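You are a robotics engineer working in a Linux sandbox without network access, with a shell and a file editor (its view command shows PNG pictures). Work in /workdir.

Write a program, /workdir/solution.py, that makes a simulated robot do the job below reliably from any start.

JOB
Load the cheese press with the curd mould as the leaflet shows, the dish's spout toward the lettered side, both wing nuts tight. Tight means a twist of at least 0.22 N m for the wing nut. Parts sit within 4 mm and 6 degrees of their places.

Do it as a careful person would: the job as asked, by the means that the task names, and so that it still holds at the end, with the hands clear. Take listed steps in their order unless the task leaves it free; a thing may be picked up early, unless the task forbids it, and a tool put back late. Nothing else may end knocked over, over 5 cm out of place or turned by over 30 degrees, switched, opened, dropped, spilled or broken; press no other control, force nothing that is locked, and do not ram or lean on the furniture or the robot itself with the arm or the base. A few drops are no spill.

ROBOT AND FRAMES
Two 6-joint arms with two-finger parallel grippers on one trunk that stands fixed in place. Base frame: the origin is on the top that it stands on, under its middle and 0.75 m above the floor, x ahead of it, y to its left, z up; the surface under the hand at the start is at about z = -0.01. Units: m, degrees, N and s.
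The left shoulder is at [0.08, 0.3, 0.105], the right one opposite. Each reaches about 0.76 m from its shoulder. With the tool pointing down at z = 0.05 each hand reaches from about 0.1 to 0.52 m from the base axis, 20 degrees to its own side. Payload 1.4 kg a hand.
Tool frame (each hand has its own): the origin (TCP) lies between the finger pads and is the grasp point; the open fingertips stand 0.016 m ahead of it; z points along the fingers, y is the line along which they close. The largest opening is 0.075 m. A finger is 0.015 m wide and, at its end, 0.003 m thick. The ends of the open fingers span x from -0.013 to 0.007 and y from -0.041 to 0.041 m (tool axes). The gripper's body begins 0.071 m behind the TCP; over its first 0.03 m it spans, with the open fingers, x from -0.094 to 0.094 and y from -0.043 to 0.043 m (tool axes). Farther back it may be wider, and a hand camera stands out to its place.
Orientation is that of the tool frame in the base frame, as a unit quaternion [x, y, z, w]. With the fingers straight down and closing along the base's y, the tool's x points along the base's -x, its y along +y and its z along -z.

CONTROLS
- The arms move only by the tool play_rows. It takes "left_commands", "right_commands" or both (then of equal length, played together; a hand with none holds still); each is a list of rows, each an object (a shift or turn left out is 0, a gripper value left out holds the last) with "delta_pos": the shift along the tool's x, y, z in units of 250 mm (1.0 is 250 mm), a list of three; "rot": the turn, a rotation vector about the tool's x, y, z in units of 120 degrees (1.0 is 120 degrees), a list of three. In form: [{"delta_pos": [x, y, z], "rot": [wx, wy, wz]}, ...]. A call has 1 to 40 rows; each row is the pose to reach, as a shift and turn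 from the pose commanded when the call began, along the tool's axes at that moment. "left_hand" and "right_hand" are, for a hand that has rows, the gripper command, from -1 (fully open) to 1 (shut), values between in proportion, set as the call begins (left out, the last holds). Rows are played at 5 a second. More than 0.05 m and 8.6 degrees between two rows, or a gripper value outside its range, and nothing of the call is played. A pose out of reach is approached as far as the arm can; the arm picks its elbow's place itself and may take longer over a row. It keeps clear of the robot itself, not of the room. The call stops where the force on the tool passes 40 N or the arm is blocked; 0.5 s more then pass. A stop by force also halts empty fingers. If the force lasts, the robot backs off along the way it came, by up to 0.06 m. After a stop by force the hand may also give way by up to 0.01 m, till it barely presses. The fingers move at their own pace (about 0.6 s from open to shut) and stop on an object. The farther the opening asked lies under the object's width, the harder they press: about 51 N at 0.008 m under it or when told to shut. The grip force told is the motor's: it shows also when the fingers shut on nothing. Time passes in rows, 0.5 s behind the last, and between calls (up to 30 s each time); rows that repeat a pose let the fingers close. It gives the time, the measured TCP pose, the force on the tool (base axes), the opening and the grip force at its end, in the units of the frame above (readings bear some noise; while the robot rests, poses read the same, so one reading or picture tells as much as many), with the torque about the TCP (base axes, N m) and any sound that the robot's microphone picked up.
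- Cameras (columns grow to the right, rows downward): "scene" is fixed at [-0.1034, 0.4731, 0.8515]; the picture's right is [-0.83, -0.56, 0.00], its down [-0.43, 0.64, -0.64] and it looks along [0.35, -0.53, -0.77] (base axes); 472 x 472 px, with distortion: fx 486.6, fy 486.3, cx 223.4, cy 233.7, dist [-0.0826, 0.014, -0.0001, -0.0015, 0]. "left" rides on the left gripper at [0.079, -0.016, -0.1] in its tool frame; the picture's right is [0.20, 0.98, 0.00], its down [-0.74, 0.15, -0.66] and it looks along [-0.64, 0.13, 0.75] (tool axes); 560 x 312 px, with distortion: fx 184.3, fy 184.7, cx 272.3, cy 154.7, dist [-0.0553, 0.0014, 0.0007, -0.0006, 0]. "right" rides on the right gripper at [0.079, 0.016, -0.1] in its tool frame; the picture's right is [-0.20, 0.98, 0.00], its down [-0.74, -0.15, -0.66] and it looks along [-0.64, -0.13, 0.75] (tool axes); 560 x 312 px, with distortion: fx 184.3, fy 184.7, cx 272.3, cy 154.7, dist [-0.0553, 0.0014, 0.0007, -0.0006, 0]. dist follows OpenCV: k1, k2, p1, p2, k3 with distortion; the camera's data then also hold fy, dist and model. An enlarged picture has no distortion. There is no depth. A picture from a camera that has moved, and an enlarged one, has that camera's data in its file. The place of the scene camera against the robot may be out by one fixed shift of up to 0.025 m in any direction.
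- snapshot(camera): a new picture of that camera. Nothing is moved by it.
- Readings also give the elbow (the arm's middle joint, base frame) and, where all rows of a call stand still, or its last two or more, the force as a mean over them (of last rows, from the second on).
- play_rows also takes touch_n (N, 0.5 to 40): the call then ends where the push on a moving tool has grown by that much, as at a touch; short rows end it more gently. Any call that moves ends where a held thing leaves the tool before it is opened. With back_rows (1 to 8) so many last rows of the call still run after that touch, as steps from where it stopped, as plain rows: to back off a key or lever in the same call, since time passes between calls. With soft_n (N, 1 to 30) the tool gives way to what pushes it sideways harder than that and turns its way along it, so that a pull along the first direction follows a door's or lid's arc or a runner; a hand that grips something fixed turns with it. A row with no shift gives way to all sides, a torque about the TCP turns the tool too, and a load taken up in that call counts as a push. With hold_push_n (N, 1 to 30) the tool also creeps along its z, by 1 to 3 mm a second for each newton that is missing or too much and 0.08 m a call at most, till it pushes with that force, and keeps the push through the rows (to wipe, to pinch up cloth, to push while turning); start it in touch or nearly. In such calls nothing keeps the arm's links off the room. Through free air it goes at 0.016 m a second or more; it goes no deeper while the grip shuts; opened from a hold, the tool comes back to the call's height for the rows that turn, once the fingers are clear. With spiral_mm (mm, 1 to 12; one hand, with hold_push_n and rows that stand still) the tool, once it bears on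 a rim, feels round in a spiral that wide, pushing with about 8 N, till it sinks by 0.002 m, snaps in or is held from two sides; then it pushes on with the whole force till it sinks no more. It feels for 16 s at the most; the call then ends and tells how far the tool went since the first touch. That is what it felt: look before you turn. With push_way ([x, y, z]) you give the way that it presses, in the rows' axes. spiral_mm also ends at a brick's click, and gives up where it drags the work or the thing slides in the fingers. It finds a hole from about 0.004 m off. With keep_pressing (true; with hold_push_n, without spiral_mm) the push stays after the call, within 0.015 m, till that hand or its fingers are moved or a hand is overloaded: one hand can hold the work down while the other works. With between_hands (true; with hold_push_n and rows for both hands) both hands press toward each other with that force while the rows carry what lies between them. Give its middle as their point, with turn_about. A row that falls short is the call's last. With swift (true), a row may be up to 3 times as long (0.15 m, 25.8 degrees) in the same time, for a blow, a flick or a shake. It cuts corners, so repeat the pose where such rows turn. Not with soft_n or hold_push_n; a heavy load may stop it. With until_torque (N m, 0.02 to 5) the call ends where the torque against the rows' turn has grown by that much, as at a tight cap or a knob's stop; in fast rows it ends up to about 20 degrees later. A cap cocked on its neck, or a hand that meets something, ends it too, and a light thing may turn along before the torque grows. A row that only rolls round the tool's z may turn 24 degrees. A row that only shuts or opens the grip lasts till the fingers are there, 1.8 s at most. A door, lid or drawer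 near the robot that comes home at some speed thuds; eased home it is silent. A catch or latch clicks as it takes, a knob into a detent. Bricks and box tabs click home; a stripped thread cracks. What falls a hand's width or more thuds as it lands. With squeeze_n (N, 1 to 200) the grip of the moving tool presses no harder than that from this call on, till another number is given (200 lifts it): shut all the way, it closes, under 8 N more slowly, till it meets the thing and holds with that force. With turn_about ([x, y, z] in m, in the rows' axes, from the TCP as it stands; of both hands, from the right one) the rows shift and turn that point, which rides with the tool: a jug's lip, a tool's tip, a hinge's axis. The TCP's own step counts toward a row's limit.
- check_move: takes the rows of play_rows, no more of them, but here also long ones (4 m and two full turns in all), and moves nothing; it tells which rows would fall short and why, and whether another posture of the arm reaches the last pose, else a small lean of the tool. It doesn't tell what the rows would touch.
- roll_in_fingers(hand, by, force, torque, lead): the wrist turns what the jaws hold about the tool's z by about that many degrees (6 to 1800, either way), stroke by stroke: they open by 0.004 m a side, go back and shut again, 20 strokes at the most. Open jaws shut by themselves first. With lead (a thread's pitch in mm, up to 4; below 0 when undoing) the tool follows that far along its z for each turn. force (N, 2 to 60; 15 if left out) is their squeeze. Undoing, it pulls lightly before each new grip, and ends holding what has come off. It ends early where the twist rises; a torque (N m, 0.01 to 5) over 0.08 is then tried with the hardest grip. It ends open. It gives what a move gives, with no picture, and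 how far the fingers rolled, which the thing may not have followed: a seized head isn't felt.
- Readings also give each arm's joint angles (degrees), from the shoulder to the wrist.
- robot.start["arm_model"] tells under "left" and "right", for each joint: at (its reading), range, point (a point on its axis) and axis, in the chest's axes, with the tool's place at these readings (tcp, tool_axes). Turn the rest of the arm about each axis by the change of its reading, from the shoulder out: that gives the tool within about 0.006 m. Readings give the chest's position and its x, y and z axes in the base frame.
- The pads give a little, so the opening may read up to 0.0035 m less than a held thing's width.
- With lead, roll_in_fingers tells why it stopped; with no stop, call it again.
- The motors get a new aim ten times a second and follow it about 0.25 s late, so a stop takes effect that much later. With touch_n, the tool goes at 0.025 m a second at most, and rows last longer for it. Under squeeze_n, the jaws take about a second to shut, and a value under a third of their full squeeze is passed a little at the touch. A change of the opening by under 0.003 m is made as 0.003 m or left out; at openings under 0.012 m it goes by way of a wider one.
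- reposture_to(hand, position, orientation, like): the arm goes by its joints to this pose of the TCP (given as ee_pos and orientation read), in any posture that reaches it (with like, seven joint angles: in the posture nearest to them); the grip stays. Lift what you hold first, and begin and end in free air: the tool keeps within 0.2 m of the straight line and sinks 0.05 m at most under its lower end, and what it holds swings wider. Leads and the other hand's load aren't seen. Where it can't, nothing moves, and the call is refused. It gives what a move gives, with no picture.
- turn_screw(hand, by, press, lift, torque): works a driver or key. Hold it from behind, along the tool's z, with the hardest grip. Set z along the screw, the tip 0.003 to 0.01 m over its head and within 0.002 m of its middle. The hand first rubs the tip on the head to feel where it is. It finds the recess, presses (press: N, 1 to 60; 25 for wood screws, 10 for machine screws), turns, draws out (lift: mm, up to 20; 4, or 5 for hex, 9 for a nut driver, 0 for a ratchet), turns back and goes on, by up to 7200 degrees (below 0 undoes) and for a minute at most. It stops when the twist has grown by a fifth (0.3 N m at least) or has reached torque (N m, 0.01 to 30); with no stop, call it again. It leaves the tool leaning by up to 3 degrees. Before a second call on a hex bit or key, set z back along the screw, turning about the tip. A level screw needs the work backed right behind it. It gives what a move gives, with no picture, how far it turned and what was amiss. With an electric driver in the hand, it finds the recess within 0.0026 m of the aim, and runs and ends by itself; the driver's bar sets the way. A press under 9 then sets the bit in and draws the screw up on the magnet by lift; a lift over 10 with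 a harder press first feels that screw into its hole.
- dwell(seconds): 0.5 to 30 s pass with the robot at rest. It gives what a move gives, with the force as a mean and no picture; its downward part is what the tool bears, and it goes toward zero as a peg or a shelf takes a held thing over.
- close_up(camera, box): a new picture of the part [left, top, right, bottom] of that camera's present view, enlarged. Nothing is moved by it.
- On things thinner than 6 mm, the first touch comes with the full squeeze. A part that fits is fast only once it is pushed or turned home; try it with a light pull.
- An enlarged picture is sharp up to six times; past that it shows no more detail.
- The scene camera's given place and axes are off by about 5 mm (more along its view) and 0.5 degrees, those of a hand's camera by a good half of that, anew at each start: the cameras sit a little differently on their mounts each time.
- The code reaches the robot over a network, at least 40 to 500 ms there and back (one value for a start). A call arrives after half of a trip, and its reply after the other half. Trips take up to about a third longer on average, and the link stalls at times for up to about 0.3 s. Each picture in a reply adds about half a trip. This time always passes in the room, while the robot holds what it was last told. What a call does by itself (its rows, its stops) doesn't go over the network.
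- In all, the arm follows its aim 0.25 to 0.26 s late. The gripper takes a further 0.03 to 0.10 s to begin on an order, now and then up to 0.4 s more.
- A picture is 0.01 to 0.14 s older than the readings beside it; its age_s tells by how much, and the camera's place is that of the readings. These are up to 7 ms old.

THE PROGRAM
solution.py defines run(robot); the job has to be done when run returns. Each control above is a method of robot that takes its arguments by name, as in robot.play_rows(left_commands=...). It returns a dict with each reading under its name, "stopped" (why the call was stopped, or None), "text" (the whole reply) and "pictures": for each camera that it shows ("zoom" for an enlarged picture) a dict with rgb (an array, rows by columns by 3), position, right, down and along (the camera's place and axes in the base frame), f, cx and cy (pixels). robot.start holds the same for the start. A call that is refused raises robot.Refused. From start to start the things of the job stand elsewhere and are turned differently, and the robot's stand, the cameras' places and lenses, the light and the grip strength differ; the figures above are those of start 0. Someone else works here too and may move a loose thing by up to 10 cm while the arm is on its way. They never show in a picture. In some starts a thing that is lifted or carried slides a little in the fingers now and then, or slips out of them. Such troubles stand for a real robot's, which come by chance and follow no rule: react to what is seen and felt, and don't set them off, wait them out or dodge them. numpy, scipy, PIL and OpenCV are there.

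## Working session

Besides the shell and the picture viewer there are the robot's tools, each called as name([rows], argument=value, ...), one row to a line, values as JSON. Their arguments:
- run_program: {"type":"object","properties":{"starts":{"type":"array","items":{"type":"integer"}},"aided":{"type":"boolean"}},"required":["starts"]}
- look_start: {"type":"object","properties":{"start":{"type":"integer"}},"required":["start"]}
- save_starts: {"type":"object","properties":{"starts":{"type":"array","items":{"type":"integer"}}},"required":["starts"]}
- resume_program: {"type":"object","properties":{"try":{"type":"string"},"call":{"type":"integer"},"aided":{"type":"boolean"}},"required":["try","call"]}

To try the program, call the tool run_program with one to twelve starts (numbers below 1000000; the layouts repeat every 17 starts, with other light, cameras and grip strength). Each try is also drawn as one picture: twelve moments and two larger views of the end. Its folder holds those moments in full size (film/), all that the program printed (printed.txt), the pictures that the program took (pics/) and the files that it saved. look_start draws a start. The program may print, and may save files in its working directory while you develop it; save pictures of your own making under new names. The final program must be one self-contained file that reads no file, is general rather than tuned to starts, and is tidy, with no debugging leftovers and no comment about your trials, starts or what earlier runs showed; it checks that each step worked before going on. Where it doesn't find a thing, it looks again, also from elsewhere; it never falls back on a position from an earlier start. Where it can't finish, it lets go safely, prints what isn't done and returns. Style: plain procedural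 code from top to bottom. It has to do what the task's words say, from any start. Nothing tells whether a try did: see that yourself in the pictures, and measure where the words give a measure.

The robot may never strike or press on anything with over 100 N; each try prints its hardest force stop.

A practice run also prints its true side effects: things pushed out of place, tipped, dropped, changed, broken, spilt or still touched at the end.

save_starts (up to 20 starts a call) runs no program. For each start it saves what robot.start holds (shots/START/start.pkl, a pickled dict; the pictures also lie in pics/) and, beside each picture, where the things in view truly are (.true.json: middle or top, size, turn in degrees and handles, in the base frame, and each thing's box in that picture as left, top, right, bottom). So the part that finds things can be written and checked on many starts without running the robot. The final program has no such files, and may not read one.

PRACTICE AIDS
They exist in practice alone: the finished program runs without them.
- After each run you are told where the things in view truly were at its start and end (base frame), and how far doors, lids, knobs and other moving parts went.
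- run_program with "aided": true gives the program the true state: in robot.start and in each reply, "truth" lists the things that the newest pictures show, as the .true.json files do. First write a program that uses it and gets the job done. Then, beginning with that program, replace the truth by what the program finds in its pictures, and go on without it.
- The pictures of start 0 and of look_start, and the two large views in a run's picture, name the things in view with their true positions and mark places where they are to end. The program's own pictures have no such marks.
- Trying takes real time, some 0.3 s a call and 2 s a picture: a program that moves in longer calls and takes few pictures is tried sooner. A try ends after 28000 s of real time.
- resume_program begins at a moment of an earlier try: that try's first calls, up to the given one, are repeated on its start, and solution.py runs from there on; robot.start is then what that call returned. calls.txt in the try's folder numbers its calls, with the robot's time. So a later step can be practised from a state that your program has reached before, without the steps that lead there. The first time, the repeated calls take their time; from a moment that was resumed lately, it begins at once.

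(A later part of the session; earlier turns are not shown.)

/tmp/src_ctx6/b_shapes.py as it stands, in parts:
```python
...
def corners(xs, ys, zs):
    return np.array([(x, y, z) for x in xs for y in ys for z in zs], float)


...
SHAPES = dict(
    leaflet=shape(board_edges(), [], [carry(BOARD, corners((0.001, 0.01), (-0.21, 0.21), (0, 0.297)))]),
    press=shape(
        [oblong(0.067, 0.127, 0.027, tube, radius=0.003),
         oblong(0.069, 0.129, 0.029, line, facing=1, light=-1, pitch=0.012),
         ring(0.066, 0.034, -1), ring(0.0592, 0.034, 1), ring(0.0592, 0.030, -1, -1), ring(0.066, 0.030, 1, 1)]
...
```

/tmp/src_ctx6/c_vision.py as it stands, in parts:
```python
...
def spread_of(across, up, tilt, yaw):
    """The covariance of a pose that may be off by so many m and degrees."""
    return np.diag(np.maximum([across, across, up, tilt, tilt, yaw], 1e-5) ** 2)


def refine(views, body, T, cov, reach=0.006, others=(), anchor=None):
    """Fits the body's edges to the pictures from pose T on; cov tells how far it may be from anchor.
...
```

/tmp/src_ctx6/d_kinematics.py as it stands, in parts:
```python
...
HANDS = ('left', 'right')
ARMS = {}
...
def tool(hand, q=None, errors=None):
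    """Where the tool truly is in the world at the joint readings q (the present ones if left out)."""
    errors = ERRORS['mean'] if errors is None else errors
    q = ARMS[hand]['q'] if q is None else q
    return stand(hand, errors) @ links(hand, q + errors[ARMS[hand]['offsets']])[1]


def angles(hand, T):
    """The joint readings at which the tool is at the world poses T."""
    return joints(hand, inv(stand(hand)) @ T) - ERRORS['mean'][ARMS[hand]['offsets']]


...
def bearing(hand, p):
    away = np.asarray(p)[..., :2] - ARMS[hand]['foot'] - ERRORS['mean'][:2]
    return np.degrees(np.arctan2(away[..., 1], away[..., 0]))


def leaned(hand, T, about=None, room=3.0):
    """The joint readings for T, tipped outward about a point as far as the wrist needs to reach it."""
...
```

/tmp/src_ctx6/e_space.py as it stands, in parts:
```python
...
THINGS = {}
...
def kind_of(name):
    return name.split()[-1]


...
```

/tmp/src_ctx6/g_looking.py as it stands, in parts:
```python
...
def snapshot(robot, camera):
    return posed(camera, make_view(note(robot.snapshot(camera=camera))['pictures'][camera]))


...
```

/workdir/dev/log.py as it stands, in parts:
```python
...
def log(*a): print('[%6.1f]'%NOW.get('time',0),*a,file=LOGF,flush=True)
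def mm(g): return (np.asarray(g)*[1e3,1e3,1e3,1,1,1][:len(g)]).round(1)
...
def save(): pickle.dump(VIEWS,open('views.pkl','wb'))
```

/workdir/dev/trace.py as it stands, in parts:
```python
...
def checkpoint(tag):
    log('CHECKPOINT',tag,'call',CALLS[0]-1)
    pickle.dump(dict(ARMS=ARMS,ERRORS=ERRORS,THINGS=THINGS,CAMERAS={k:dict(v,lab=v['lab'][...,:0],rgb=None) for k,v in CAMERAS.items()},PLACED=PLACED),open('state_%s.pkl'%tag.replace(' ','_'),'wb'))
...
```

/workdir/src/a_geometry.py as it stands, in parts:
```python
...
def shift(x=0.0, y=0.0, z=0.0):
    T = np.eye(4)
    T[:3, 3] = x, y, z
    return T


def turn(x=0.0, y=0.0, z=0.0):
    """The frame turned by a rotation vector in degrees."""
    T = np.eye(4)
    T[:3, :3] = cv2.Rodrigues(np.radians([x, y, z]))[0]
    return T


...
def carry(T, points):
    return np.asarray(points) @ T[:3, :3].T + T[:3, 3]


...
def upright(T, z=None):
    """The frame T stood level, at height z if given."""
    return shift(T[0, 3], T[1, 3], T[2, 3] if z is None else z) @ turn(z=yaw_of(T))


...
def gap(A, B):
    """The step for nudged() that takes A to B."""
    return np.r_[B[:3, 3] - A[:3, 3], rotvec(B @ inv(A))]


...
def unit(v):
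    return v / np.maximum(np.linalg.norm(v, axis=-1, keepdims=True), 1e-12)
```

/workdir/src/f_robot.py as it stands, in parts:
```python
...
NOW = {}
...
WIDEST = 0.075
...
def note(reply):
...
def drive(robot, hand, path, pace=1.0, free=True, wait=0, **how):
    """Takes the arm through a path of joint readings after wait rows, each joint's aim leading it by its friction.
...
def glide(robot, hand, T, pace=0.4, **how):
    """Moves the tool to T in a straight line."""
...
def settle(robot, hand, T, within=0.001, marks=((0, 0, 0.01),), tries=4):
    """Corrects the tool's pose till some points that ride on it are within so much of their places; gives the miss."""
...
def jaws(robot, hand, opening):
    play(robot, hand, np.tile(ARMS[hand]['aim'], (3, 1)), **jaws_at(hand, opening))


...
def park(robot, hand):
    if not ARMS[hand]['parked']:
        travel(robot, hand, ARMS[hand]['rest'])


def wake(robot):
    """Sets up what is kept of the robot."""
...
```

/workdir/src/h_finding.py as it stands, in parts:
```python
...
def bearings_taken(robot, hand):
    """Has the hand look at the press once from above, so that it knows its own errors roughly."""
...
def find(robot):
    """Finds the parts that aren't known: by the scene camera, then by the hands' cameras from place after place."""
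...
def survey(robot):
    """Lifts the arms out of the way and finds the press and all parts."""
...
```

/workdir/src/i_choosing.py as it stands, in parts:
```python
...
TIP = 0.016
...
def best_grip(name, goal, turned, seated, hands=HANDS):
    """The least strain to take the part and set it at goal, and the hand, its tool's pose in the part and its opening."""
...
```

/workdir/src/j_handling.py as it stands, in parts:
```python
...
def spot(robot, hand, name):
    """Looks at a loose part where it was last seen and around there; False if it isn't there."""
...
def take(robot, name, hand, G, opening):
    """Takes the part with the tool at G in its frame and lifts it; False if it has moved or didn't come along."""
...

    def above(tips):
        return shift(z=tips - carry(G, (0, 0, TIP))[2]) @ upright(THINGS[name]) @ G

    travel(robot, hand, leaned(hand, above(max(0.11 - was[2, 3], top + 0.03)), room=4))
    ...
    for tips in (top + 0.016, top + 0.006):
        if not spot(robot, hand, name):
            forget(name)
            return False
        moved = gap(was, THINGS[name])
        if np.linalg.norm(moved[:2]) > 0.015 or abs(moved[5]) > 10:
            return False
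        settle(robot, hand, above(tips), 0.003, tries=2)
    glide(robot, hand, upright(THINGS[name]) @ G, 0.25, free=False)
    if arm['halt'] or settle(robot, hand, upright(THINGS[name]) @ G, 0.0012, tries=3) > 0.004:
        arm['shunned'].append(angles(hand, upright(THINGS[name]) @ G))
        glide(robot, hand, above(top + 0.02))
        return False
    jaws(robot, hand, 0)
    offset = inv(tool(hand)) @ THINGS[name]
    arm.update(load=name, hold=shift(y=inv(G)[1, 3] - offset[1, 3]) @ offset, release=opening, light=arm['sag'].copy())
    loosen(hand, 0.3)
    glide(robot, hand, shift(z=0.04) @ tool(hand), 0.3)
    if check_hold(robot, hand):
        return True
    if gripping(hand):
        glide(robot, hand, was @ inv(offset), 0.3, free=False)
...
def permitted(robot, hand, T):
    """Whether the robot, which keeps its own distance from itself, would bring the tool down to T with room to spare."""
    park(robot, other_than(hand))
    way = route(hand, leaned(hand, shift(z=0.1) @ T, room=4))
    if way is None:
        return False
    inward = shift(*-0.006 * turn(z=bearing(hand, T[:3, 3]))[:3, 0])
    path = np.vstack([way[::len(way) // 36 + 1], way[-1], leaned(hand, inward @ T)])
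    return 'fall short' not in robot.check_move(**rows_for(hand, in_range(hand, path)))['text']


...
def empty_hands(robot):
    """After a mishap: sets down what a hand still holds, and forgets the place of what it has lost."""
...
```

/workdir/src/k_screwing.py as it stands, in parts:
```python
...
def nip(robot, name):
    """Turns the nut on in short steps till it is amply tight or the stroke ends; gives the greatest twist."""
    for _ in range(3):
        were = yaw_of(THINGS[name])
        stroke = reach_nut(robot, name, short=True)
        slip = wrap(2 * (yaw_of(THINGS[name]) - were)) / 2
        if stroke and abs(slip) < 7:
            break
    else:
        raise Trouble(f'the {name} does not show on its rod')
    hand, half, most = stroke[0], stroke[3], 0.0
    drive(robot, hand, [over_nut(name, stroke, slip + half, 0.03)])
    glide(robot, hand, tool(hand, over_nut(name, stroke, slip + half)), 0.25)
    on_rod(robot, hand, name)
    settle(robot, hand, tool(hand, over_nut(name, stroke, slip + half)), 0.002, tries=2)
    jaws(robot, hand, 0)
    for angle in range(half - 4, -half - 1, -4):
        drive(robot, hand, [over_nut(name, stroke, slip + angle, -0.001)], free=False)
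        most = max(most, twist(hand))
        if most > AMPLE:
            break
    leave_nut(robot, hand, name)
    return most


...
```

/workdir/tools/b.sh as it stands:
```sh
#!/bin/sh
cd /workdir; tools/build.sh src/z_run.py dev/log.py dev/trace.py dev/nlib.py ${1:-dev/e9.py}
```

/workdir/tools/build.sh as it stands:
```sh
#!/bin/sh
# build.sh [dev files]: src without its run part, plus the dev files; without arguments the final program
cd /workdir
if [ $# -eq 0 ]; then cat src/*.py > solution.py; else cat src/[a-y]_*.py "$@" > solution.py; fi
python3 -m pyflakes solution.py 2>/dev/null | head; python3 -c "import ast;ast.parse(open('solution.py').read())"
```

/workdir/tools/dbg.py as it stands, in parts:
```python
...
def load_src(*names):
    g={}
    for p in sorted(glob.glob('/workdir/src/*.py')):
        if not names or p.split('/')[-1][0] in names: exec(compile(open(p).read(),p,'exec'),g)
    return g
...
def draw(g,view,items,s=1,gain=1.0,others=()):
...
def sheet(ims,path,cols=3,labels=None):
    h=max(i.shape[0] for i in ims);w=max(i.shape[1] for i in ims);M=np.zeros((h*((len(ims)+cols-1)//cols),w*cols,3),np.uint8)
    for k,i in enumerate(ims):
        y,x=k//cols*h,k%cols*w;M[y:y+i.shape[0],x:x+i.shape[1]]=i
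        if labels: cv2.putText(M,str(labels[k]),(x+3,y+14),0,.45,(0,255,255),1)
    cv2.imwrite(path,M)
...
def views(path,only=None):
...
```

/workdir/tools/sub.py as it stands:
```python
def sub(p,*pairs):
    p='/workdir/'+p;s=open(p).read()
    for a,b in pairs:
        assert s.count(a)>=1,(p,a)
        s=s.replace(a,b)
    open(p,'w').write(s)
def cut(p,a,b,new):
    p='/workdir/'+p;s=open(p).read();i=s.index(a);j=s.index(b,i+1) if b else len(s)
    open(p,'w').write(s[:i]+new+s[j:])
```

View /tmp/a.png

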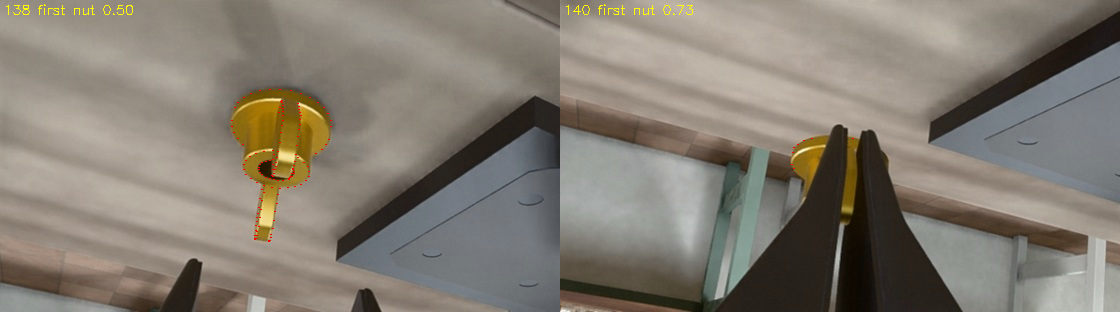

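```bash
cd /workdir && cat tools/dbg.py | head -40; cat > /tmp/rf.py <<'E'
import sys;sys.path.insert(0,'/workdir/tools')
from dbg import *
g=load_src();globals().update({k:v for k,v in g.items() if k not in('mm',)})
V=views('/workdir/runs/027_start30')
for n in (137,138,142,143):
    d=V[n];name,T,cov,fit,share,VT=d['fits'][0];v=dict(d['view'],T=VT)
    los=unit(fit[:3,3]-VT[:3,3]);print(n,'share %.2f range %.0f'%(share,1e3*np.linalg.norm(fit[:3,3]-VT[:3,3])),'sd',(np.sqrt(np.diag(cov))*[1e3,1e3,1e3,1,1,1]).round(1),'los',los.round(2))
    for k in (-.012,0,.012,.024):
        for c in (cov,cov+spread_of(.02,.02,3,0)):
            f,s,_=refine([v],SHAPES['nut'],shift(*k*los)@fit,c,0.003,(),T)
            print('   ',k,'%.2f'%s,(gap(fit,f)*[1e3,1e3,1e3,1,1,1]).round(1),end='')
        print()
E
python3 /tmp/rf.py
```

```text
import json,pickle,glob,sys
def load_src(*names):
    g={}
    for p in sorted(glob.glob('/workdir/src/*.py')):
        if not names or p.split('/')[-1][0] in names: exec(compile(open(p).read(),p,'exec'),g)
    return g
import numpy as np,cv2
np.set_printoptions(precision=4,suppress=True,linewidth=160)
def picture(p):
    c=json.load(open(p.replace('.png','.json')));c['rgb']=cv2.imread(p)[...,::-1].copy();return c
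def draw(g,view,items,s=1,gain=1.0,others=()):
    im=np.clip(view['rgb'][...,::-1]*255*gain,0,255).astype(np.uint8)
    im=cv2.resize(im,None,fx=s,fy=s,interpolation=cv2.INTER_CUBIC)
    cols=[(0,0,255),(0,255,0),(255,255,0),(255,0,255),(0,255,255),(255,128,0),(0,128,255),(255,255,255)]
    for k,(b,T) in enumerate(items):
        b=g['SHAPES'][b] if isinstance(b,str) else b
        for p in (g['traced'](view,b,T,others)[1]+.5)*s-.5:
            x,y=int(round(p[0])),int(round(p[1]));im[y:y+(2 if s>1 else 1),x:x+2]=cols[k%8]
    return im
def sheet(ims,path,cols=3,labels=None):
    h=max(i.shape[0] for i in ims);w=max(i.shape[1] for i in ims);M=np.zeros((h*((len(ims)+cols-1)//cols),w*cols,3),np.uint8)
    for k,i in enumerate(ims):
        y,x=k//cols*h,k%cols*w;M[y:y+i.shape[0],x:x+i.shape[1]]=i
        if labels: cv2.putText(M,str(labels[k]),(x+3,y+14),0,.45,(0,255,255),1)
    cv2.imwrite(path,M)
def truth(s):
    T={}
    for c in('scene','left','right'):
        for t in json.load(open(f'/workdir/shots/{s%17}/pics/000_{c}.true.json'))['things']: T[(t['name'],tuple(t['centre']))]=t
    return list(T.values())

def plot(series,title='',size=(320,260)):
    W,H=size;im=np.full((H,W,3),255,np.uint8)
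    X=np.concatenate([s[0] for s in series]);Y=np.concatenate([s[1] for s in series])
    lo=np.array([X.min(),Y.min()]);hi=np.array([X.max(),Y.max()])+1e-9
    f=lambda x,y:(int(36+(x-lo[0])/(hi[0]-lo[0])*(W-44)),int(H-18-(y-lo[1])/(hi[1]-lo[1])*(H-34)))
    for a in(0,1):
        st=10**np.floor(np.log10((hi[a]-lo[a])/2));st*=2 if (hi[a]-lo[a])/st>10 else 1
        for v in np.arange(np.ceil(lo[a]/st),hi[a]/st)*st:
            p,q=(f(v,lo[1]),f(v,hi[1])) if a==0 else (f(lo[0],v),f(hi[0],v))
137 share 0.57 range 200 sd [7.8 9.6 6.2 1.9 1.3 4.3] los [-0.6  -0.24 -0.77]
    -0.012 0.55 [ 0.1  0.   0.1 -0.   0.   0. ]    -0.012 0.58 [-0.2 -0.  -0.  -0.3  1.3 -0. ]
    0 0.55 [ 0.1  0.   0.1 -0.   0.1  0. ]    0 0.58 [-0.2 -0.  -0.  -0.3  1.3 -0. ]
    0.012 0.55 [ 0.1  0.   0.1 -0.  -0.   0. ]    0.012 0.58 [-0.2 -0.  -0.  -0.3  1.3 -0. ]
    0.024 0.55 [ 0.1  0.   0.1 -0.   0.1  0. ]    0.024 0.58 [-0.2 -0.  -0.  -0.3  1.3 -0. ]
138 share 0.50 range 158 sd [3.6 3.9 2.5 0.7 0.8 4.1] los [-0.77 -0.27 -0.58]
    -0.012 0.50 [0.1 0.  0.1 0.  0.  0. ]    -0.012 0.52 [-0.7 -0.2 -0.3 -0.5  1.8  0.1]
    0 0.50 [ 0.1  0.   0.1 -0.   0.   0. ]    0 0.51 [-0.7 -0.2 -0.3 -0.5  1.8  0. ]
    0.012 0.50 [ 0.1  0.   0.1 -0.   0.   0. ]    0.012 0.52 [-0.7 -0.2 -0.3 -0.5  1.8  0.1]
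    0.024 0.50 [ 0.1  0.   0.1 -0.   0.   0. ]    0.024 0.52 [-0.7 -0.2 -0.3 -0.5  1.8  0.1]
142 share 0.57 range 214 sd [6.6 6.6 4.4 1.2 1.  4.2] los [-0.6  -0.24 -0.77]
    -0.012 0.53 [0.3 0.1 0.3 0.  0.  0.1]    -0.012 0.53 [-0.2 -0.  -0.3  0.5 -0.6  0.1]
    0 0.54 [ 0.3  0.1  0.3 -0.   0.   0. ]    0 0.53 [-0.2 -0.  -0.3  0.5 -0.6  0.1]
    0.012 0.53 [0.3 0.1 0.3 0.  0.  0.1]    0.012 0.54 [-0.2 -0.  -0.3  0.5 -0.6  0.1]
    0.024 0.53 [0.3 0.1 0.3 0.  0.  0.1]    0.024 0.53 [-0.1 -0.  -0.3  0.5 -0.6  0.1]
143 share 0.49 range 158 sd [3.8 4.  2.7 0.8 0.8 4.2] los [-0.73 -0.3  -0.61]
    -0.012 0.48 [ 0.1  0.   0.1  0.  -0.   0. ]    -0.012 0.49 [-0.2 -0.1 -0.1  0.1  0.1  0. ]
    0 0.48 [0.1 0.  0.1 0.  0.  0. ]    0 0.49 [-0.3 -0.1 -0.2  0.1  0.1  0. ]
    0.012 0.48 [0.1 0.  0.1 0.  0.  0. ]    0.012 0.49 [-0.3 -0.1 -0.2  0.2  0.1  0. ]
    0.024 0.48 [0.1 0.  0.1 0.  0.  0. ]    0.024 0.49 [-0.2 -0.1 -0.1  0.1  0.   0. ]
```

```bash
cd /workdir && python3 - <<'E'
import sys;sys.path.insert(0,'tools')
from sub import *
sub('src/j_handling.py',
('''    if arm['halt'] or settle(robot, hand, upright(THINGS[name]) @ G, 0.0012, tries=3) > 0.004:
        arm['shunned'].append(angles(hand, upright(THINGS[name]) @ G))
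        glide(robot, hand, above(top + 0.02))
        return False
''','''    for _ in range(3):
        if arm['halt'] or settle(robot, hand, gripped(), 0.0012, tries=3) > 0.004:
            arm['shunned'].append(angles(hand, gripped()))
            glide(robot, hand, above(top + 0.02))
            return False
        if not spot(robot, hand, name) or np.linalg.norm(gap(tool(hand), gripped())[:3]) < 0.0022:
            break
'''),
('''    def above(tips):
        return shift(z=tips - carry(G, (0, 0, TIP))[2]) @ upright(THINGS[name]) @ G
''','''    def gripped():
        return upright(THINGS[name]) @ G

    def above(tips):
        return shift(z=tips - carry(G, (0, 0, TIP))[2]) @ gripped()
'''),
("glide(robot, hand, upright(THINGS[name]) @ G, 0.25, free=False)","glide(robot, hand, gripped(), 0.25, free=False)"),
('''    inward = shift(*-0.006 * turn(z=bearing(hand, T[:3, 3]))[:3, 0])
    path = np.vstack([way[::len(way) // 36 + 1], way[-1], leaned(hand, inward @ T)])
''','''    around = [leaned(hand, shift(*step) @ T) for step in corners((-0.005, 0.005), (-0.005, 0.005), [0])]
    path = np.vstack([way[::len(way) // 34 + 1], way[-1], around])
'''))
E
cat > dev/d1.py <<'E'
def run(robot):
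    try:
        wake(robot);survey(robot)
        rng=np.random.default_rng(int(abs(robot.start['left_ee_pos'][2])*1e5))
        for name in ('first nut','block','second nut','mould','follower'):
            try:
                home=THINGS[name]
                c,hand,G,o=best_grip(name,home,[0.0],False)
                bearings_taken(robot,hand);jaws(robot,hand,o)
                if not take(robot,name,hand,G,o): empty_hands(robot);find(robot);continue
                h=rng.uniform(.05,.17)
                glide(robot,hand,shift(z=h-.04)@tool(hand),.8)
                q=ARMS[hand]['q'].copy();q[0]+=rng.choice([-8,8])
                drive(robot,hand,[q],.8,**{hand+'_hand':1-2*(ARMS[hand]['opening']+.006)/WIDEST})
                ARMS[hand].update(load=None,sag=ARMS[hand]['light'])
                note(robot.dwell(seconds=2));snapshot(robot,hand)
                log('DROP',name,round(h,2),[(t['tilt'],mm(np.array(t['centre'])-home[:3,3]).round(0).tolist()) for t in NOW['truth'] if kind_of(name) in t['name']])
            except Trouble: pass
        for hand in HANDS: park(robot,hand)
        snapshot(robot,'scene');checkpoint('dropped')
    except Exception: log(traceback.format_exc())
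    save()
E
tools/b.sh dev/d1.py
```

```text
(no output)
```

run_program(starts=[0,2,4,6,8,9,12,15], aided=true)

```text
start 0: the program ran to its end; ended at 301 s after 116 calls; force stops 0; side effects: curd follower was dropped, not set down; curd block was dropped, not set down; picture: runs/029_start0/film.png
truly, at the start (base frame, m): whey dish middle [0.312, 0.274, 0.0], turned -94.0 degrees; curd mould middle [0.341, 0.089, 0.03], turned -20.0 degrees; follower plate middle [0.294, -0.221, 0.004], turned -179.0 degrees; pressure block middle [0.182, -0.227, 0.015], turned 88.0 degrees; press bar middle [0.294, -0.397, -0.001], turned -66.0 degrees; wing nut middle [0.372, -0.166, 0.002], turned 91.0 degrees; wing nut middle [0.414, -0.288, 0.002], turned 56.0 degrees; cheese press leaflet middle [0.563, -0.078, 0.123], turned -85.0 degrees
truly, at the end (base frame, m): whey dish middle [0.312, 0.274, 0.0], turned -94.0 degrees; curd mould middle [0.336, 0.12, 0.03], turned 69.0 degrees; follower plate middle [0.324, -0.229, 0.004], turned -169.0 degrees; pressure block middle [0.254, -0.166, 0.014], turned -27.0 degrees; press bar middle [0.294, -0.397, -0.001], turned -66.0 degrees; wing nut middle [0.371, -0.167, 0.002], turned 97.0 degrees; wing nut middle [0.405, -0.284, 0.002], turned 57.0 degrees

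start 2: the program ran to its end; ended at 286 s after 119 calls; force stops 0; side effects: none; picture: runs/029_start2/film.png
truly, at the start (base frame, m): whey dish middle [0.216, 0.334, 0.005], turned 38.0 degrees; curd mould middle [0.416, 0.234, 0.035], turned 81.0 degrees; follower plate middle [0.491, -0.1, 0.009], turned 47.0 degrees; pressure block middle [0.347, -0.135, 0.02], turned -6.0 degrees; press bar middle [0.178, -0.189, 0.004], turned -65.0 degrees; wing nut middle [0.212, 0.042, 0.007], turned -51.0 degrees; wing nut middle [0.286, -0.21, 0.007], turned -45.0 degrees; cheese press leaflet middle [0.605, 0.216, 0.128], turned -78.0 degrees
truly, at the end (base frame, m): whey dish middle [0.216, 0.334, 0.005], turned 38.0 degrees; curd mould middle [0.417, 0.228, 0.047], turned 73.0 degrees; follower plate middle [0.496, -0.098, 0.009], turned 47.0 degrees; pressure block middle [0.272, -0.137, 0.019], turned 114.0 degrees; press bar middle [0.178, -0.189, 0.004], turned -65.0 degrees; wing nut middle [0.212, 0.047, 0.007], turned -62.0 degrees; wing nut middle [0.283, -0.211, 0.007], turned -48.0 degrees

start 4: the program ran to its end; ended at 254 s after 112 calls; force stops 0; side effects: curd mould was dropped, not set down; curd follower was dropped, not set down; picture: runs/029_start4/film.png
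truly, at the start (base frame, m): whey dish middle [0.278, 0.055, 0.007], turned -131.0 degrees; curd mould middle [0.167, -0.159, 0.037], turned -108.0 degrees; follower plate middle [0.471, -0.394, 0.011], turned 101.0 degrees; pressure block middle [0.163, -0.571, 0.022], turned 123.0 degrees; press bar middle [0.224, -0.468, 0.006], turned -5.0 degrees; wing nut middle [0.429, -0.191, 0.009], turned 112.0 degrees; wing nut middle [0.434, -0.576, 0.009], turned 146.0 degrees
truly, at the end (base frame, m): whey dish middle [0.278, 0.055, 0.007], turned -131.0 degrees; curd mould middle [0.098, -0.035, 0.04], turned 3.0 degrees; follower plate middle [0.481, -0.397, 0.011], turned 101.0 degrees; press bar middle [0.224, -0.467, 0.006], turned -5.0 degrees; wing nut middle [0.424, -0.186, 0.009], turned 82.0 degrees; wing nut middle [0.48, -0.605, 0.005], turned -37.0 degrees

start 6: the program ran to its end; ended at 329 s after 114 calls; force stops 0; side effects: curd follower was dropped, not set down; curd block was dropped, not set down; picture: runs/029_start6/film.png
truly, at the start (base frame, m): whey dish middle [0.147, -0.069, 0.007], turned -71.0 degrees; curd mould middle [0.38, 0.159, 0.037], turned 143.0 degrees; follower plate middle [0.306, -0.33, 0.011], turned -6.0 degrees; pressure block middle [0.411, -0.24, 0.022], turned -104.0 degrees; press bar middle [0.115, -0.509, 0.006], turned 43.0 degrees; wing nut middle [0.429, -0.129, 0.009], turned -135.0 degrees; wing nut middle [0.155, -0.194, 0.009], turned -38.0 degrees; cheese press leaflet middle [0.643, -0.129, 0.13], turned -103.0 degrees
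truly, at the end (base frame, m): whey dish middle [0.147, -0.069, 0.007], turned -71.0 degrees; curd mould middle [0.319, 0.16, 0.037], turned 130.0 degrees; follower plate middle [0.304, -0.332, 0.011], turned -6.0 degrees; pressure block middle [0.491, -0.145, 0.021], turned 160.0 degrees; press bar middle [0.115, -0.509, 0.006], turned 43.0 degrees; wing nut middle [0.427, -0.128, 0.009], turned -128.0 degrees; wing nut middle [0.159, -0.189, 0.009], turned -38.0 degrees

start 8: the program ran to its end; ended at 314 s after 124 calls; force stops 0; side effects: none; picture: runs/029_start8/film.png
truly, at the start (base frame, m): whey dish middle [0.238, 0.382, 0.007], turned 161.0 degrees; curd mould middle [0.437, 0.265, 0.037], turned -158.0 degrees; follower plate middle [0.23, -0.205, 0.011], turned -38.0 degrees; pressure block middle [0.217, -0.102, 0.022], turned -134.0 degrees; press bar middle [0.425, -0.319, 0.006], turned 77.0 degrees; wing nut middle [0.19, -0.002, 0.008], turned -180.0 degrees; wing nut middle [0.303, -0.308, 0.008], turned -160.0 degrees; cheese press leaflet middle [0.661, 0.024, 0.129], turned -96.0 degrees
truly, at the end (base frame, m): whey dish middle [0.238, 0.382, 0.007], turned 161.0 degrees; curd mould middle [0.506, 0.261, 0.037], turned -166.0 degrees; follower plate middle [0.229, -0.203, 0.011], turned -38.0 degrees; pressure block middle [0.182, -0.157, 0.021], turned 149.0 degrees; press bar middle [0.425, -0.319, 0.006], turned 77.0 degrees; wing nut middle [0.189, 0.001, 0.008], turned -180.0 degrees; wing nut middle [0.299, -0.307, 0.008], turned -163.0 degrees

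start 9: the program ran to its end; ended at 252 s after 110 calls; force stops 0; side effects: curd block was dropped, not set down; curd follower was dropped, not set down; picture: runs/029_start9/film.png
truly, at the start (base frame, m): whey dish middle [0.268, 0.385, 0.007], turned -104.0 degrees; curd mould middle [0.404, 0.231, 0.037], turned -8.0 degrees; follower plate middle [0.158, 0.162, 0.011], turned -61.0 degrees; pressure block middle [0.452, -0.141, 0.022], turned -19.0 degrees; press bar middle [0.398, -0.293, 0.006], turned -138.0 degrees; wing nut middle [0.32, -0.112, 0.008], turned 109.0 degrees; wing nut middle [0.137, -0.003, 0.008], turned 156.0 degrees; cheese press leaflet middle [0.602, 0.217, 0.129], turned -76.0 degrees
truly, at the end (base frame, m): whey dish middle [0.268, 0.385, 0.007], turned -104.0 degrees; curd mould middle [0.407, 0.271, 0.037], turned -9.0 degrees; follower plate middle [0.158, 0.166, 0.011], turned -61.0 degrees; pressure block middle [0.668, -0.071, 0.022], turned -17.0 degrees; press bar middle [0.398, -0.293, 0.006], turned -138.0 degrees; wing nut middle [0.313, -0.115, 0.008], turned 107.0 degrees; wing nut middle [0.124, -0.024, 0.008], turned 155.0 degrees

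start 12: the program ran to its end; ended at 302 s after 135 calls; force stops 0; side effects: none; picture: runs/029_start12/film.png
truly, at the start (base frame, m): whey dish middle [0.257, 0.326, 0.005], turned -132.0 degrees; curd mould middle [0.432, 0.342, 0.035], turned -54.0 degrees; follower plate middle [0.221, -0.193, 0.009], turned 62.0 degrees; pressure block middle [0.469, -0.024, 0.02], turned -56.0 degrees; press bar middle [0.263, -0.34, 0.004], turned 14.0 degrees; wing nut middle [0.383, -0.253, 0.006], turned 179.0 degrees; cheese press leaflet middle [0.641, 0.103, 0.127], turned -94.0 degrees
truly, at the end (base frame, m): whey dish middle [0.257, 0.326, 0.005], turned -132.0 degrees; curd mould middle [0.385, 0.33, 0.035], turned -47.0 degrees; follower plate middle [0.222, -0.193, 0.009], turned 63.0 degrees; pressure block middle [0.517, 0.127, 0.019], turned 53.0 degrees; press bar middle [0.263, -0.34, 0.004], turned 14.0 degrees; wing nut middle [0.049, 0.083, 0.003], turned -154.0 degrees; wing nut middle [0.415, -0.29, 0.003], turned 139.0 degrees

start 15: the program ran to its end; ended at 313 s after 123 calls; force stops 0; side effects: curd block was dropped, not set down; curd mould was dropped, not set down; picture: runs/029_start15/film.png
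truly, at the start (base frame, m): whey dish middle [0.283, 0.343, 0.004], turned -28.0 degrees; curd mould middle [0.448, 0.205, 0.034], turned -88.0 degrees; follower plate middle [0.473, -0.035, 0.008], turned -94.0 degrees; pressure block middle [0.174, -0.14, 0.019], turned -104.0 degrees; press bar middle [0.479, -0.296, 0.003], turned 93.0 degrees; wing nut middle [0.46, 0.102, 0.005], turned -112.0 degrees; wing nut middle [0.269, -0.125, 0.005], turned 44.0 degrees; cheese press leaflet middle [0.692, 0.096, 0.127], turned -90.0 degrees
truly, at the end (base frame, m): whey dish middle [0.283, 0.343, 0.004], turned -28.0 degrees; curd mould middle [0.516, 0.168, 0.034], turned -95.0 degrees; follower plate middle [0.471, -0.037, 0.008], turned -94.0 degrees; pressure block middle [0.158, -0.159, 0.018], turned 165.0 degrees; press bar middle [0.479, -0.296, 0.003], turned 93.0 degrees; wing nut middle [0.509, 0.091, 0.002], turned 167.0 degrees; wing nut middle [0.265, -0.127, 0.006], turned 24.0 degrees
```

```bash
cd /workdir && grep -hE 'DROP|Error' runs/029_*/log.txt | sed -E 's/^\[[^]]*\] DROP //; s/(first|second) //' | sort | cut -c1-100
```

```text
block 0.06 [(90, [-63.0, -8.0, 19.0])]
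block 0.06 [(90, [-8.0, -73.0, 21.0])]
block 0.07 [(90, [-92.0, 5.0, 21.0])]
block 0.11 [(90, [43.0, 145.0, 19.0])]
block 0.12 [(0, [201.0, 61.0, 22.0])]
block 0.15 [(89, [57.0, 114.0, 21.0])]
block 0.15 [(90, [82.0, 80.0, 14.0])]
block 0.16 [(90, [-6.0, -28.0, 18.0])]
follower 0.06 [(0, [6.0, -14.0, 8.0])]
follower 0.07 [(0, [24.0, -20.0, 11.0])]
follower 0.11 [(0, [1.0, -2.0, 9.0])]
follower 0.11 [(0, [16.0, -3.0, 9.0])]
follower 0.13 [(0, [-14.0, -3.0, 11.0])]
follower 0.15 [(0, [10.0, 12.0, 11.0])]
follower 0.16 [(0, [18.0, -3.0, 11.0])]
follower 0.17 [(0, [38.0, 12.0, 4.0])]
mould 0.07 [(22, [10.0, -16.0, 47.0])]
mould 0.11 [(0, [-13.0, 27.0, 37.0])]
mould 0.11 [(0, [-57.0, -22.0, 35.0])]
mould 0.11 [(0, [1.0, 52.0, 30.0])]
mould 0.13 [(0, [-52.0, 18.0, 37.0])]
mould 0.14 [(0, [74.0, -51.0, 34.0])]
mould 0.15 [(89, [-62.0, 125.0, 40.0])]
mould 0.16 [(0, [94.0, -36.0, 37.0])]
nut 0.05 [(112, [251.0, 207.0, 2.0]), (0, [7.0, -11.0, 6.0])]
nut 0.07 [(0, [-61.0, 248.0, 7.0]), (0, [10.0, -5.0, 7.0])]
nut 0.07 [(0, [26.0, -18.0, 8.0]), (0, [136.0, -326.0, 8.0])]
nut 0.08 [(0, [-20.0, -8.0, 8.0]), (0, [-209.0, 83.0, 8.0])]
nut 0.09 [(0, [-32.0, 139.0, 2.0]), (0, [2.0, 22.0, 2.0])]
nut 0.09 [(0, [286.0, 74.0, 9.0]), (0, [16.0, 14.0, 9.0])]
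nut 0.09 [(0, [5.0, 2.0, 9.0]), (0, [15.0, -388.0, 9.0])]
nut 0.11 [(0, [1.0, 386.0, 9.0]), (121, [57.0, -33.0, 5.0])]
nut 0.11 [(0, [12.0, 0.0, 7.0]), (0, [83.0, -258.0, 7.0])]
nut 0.12 [(112, [60.0, -20.0, 2.0]), (0, [-180.0, -236.0, 5.0])]
nut 0.13 [(0, [169.0, -114.0, 8.0]), (0, [-27.0, -26.0, 8.0])]
nut 0.13 [(112, [-7.0, -3.0, 3.0]), (112, [359.0, -376.0, 3.0])]
nut 0.15 [(0, [-328.0, 328.0, 6.0]), (112, [32.0, -41.0, 3.0])]
nut 0.15 [(0, [-88.0, 284.0, 8.0]), (0, [21.0, -21.0, 8.0])]
nut 0.15 [(0, [9.0, 17.0, 2.0]), (0, [52.0, -104.0, 2.0])]
```

```bash
cd /workdir && cat > /tmp/v.py <<'E'
import sys;sys.path.insert(0,'/workdir/tools')
from dbg import *
g=load_src();ims=[]
for s in (0,2,6,8,12,15):
    V=views(f'/workdir/runs/029_start{s}');d=V[-1];v=d['view']
    for t in d['truth']:
        if t['tilt']>50 and 'leaf' not in t['name']:
            p=np.array(t['centre'])+d['errors']['mean'][:3];u=g['pixel'](v,p[None])[0].astype(int)
            im=cv2.copyMakeBorder(draw(g,v,[]),40,40,40,40,0)[u[1]:u[1]+80,u[0]:u[0]+80]
            ims.append(cv2.resize(im,None,fx=2.6,fy=2.6,interpolation=cv2.INTER_CUBIC))
sheet(ims,'/tmp/a.png',5);print(t)
E
python3 /tmp/v.py; sed -n '40,80p' tools/dbg.py | grep -A8 'def views'; grep -h CHECKP runs/029_*/log.txt
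```

```text
{'name': 'wing nut', 'centre': [0.265, -0.127, 0.006], 'size': [0.043, 0.024, 0.023], 'yaw': 24.0, 'tilt': 0, 'foot_top_z': [-0.006, 0.017]}
def views(path,only=None):
    V=pickle.load(open(path if path.endswith('pkl') else path+'/views.pkl','rb'))
    for k,d in enumerate(V):
        if only is not None and k not in only: continue
        v=d['view'];im=d.pop('rgb')
        if im.ndim<3: im=cv2.imdecode(im,1)
        v.setdefault('open',np.ones((1,1),np.float32))
        v['rgb']=im.astype(np.float32)/255
        v['lab']=cv2.GaussianBlur(cv2.cvtColor(v['rgb'],cv2.COLOR_RGB2LAB),(0,0),0.9)
[ 300.5] CHECKPOINT dropped call 116
[ 301.4] CHECKPOINT dropped call 135
[ 312.6] CHECKPOINT dropped call 123
[ 285.6] CHECKPOINT dropped call 119
[ 253.8] CHECKPOINT dropped call 112
[ 328.3] CHECKPOINT dropped call 114
[ 313.7] CHECKPOINT dropped call 124
[ 251.7] CHECKPOINT dropped call 110
```

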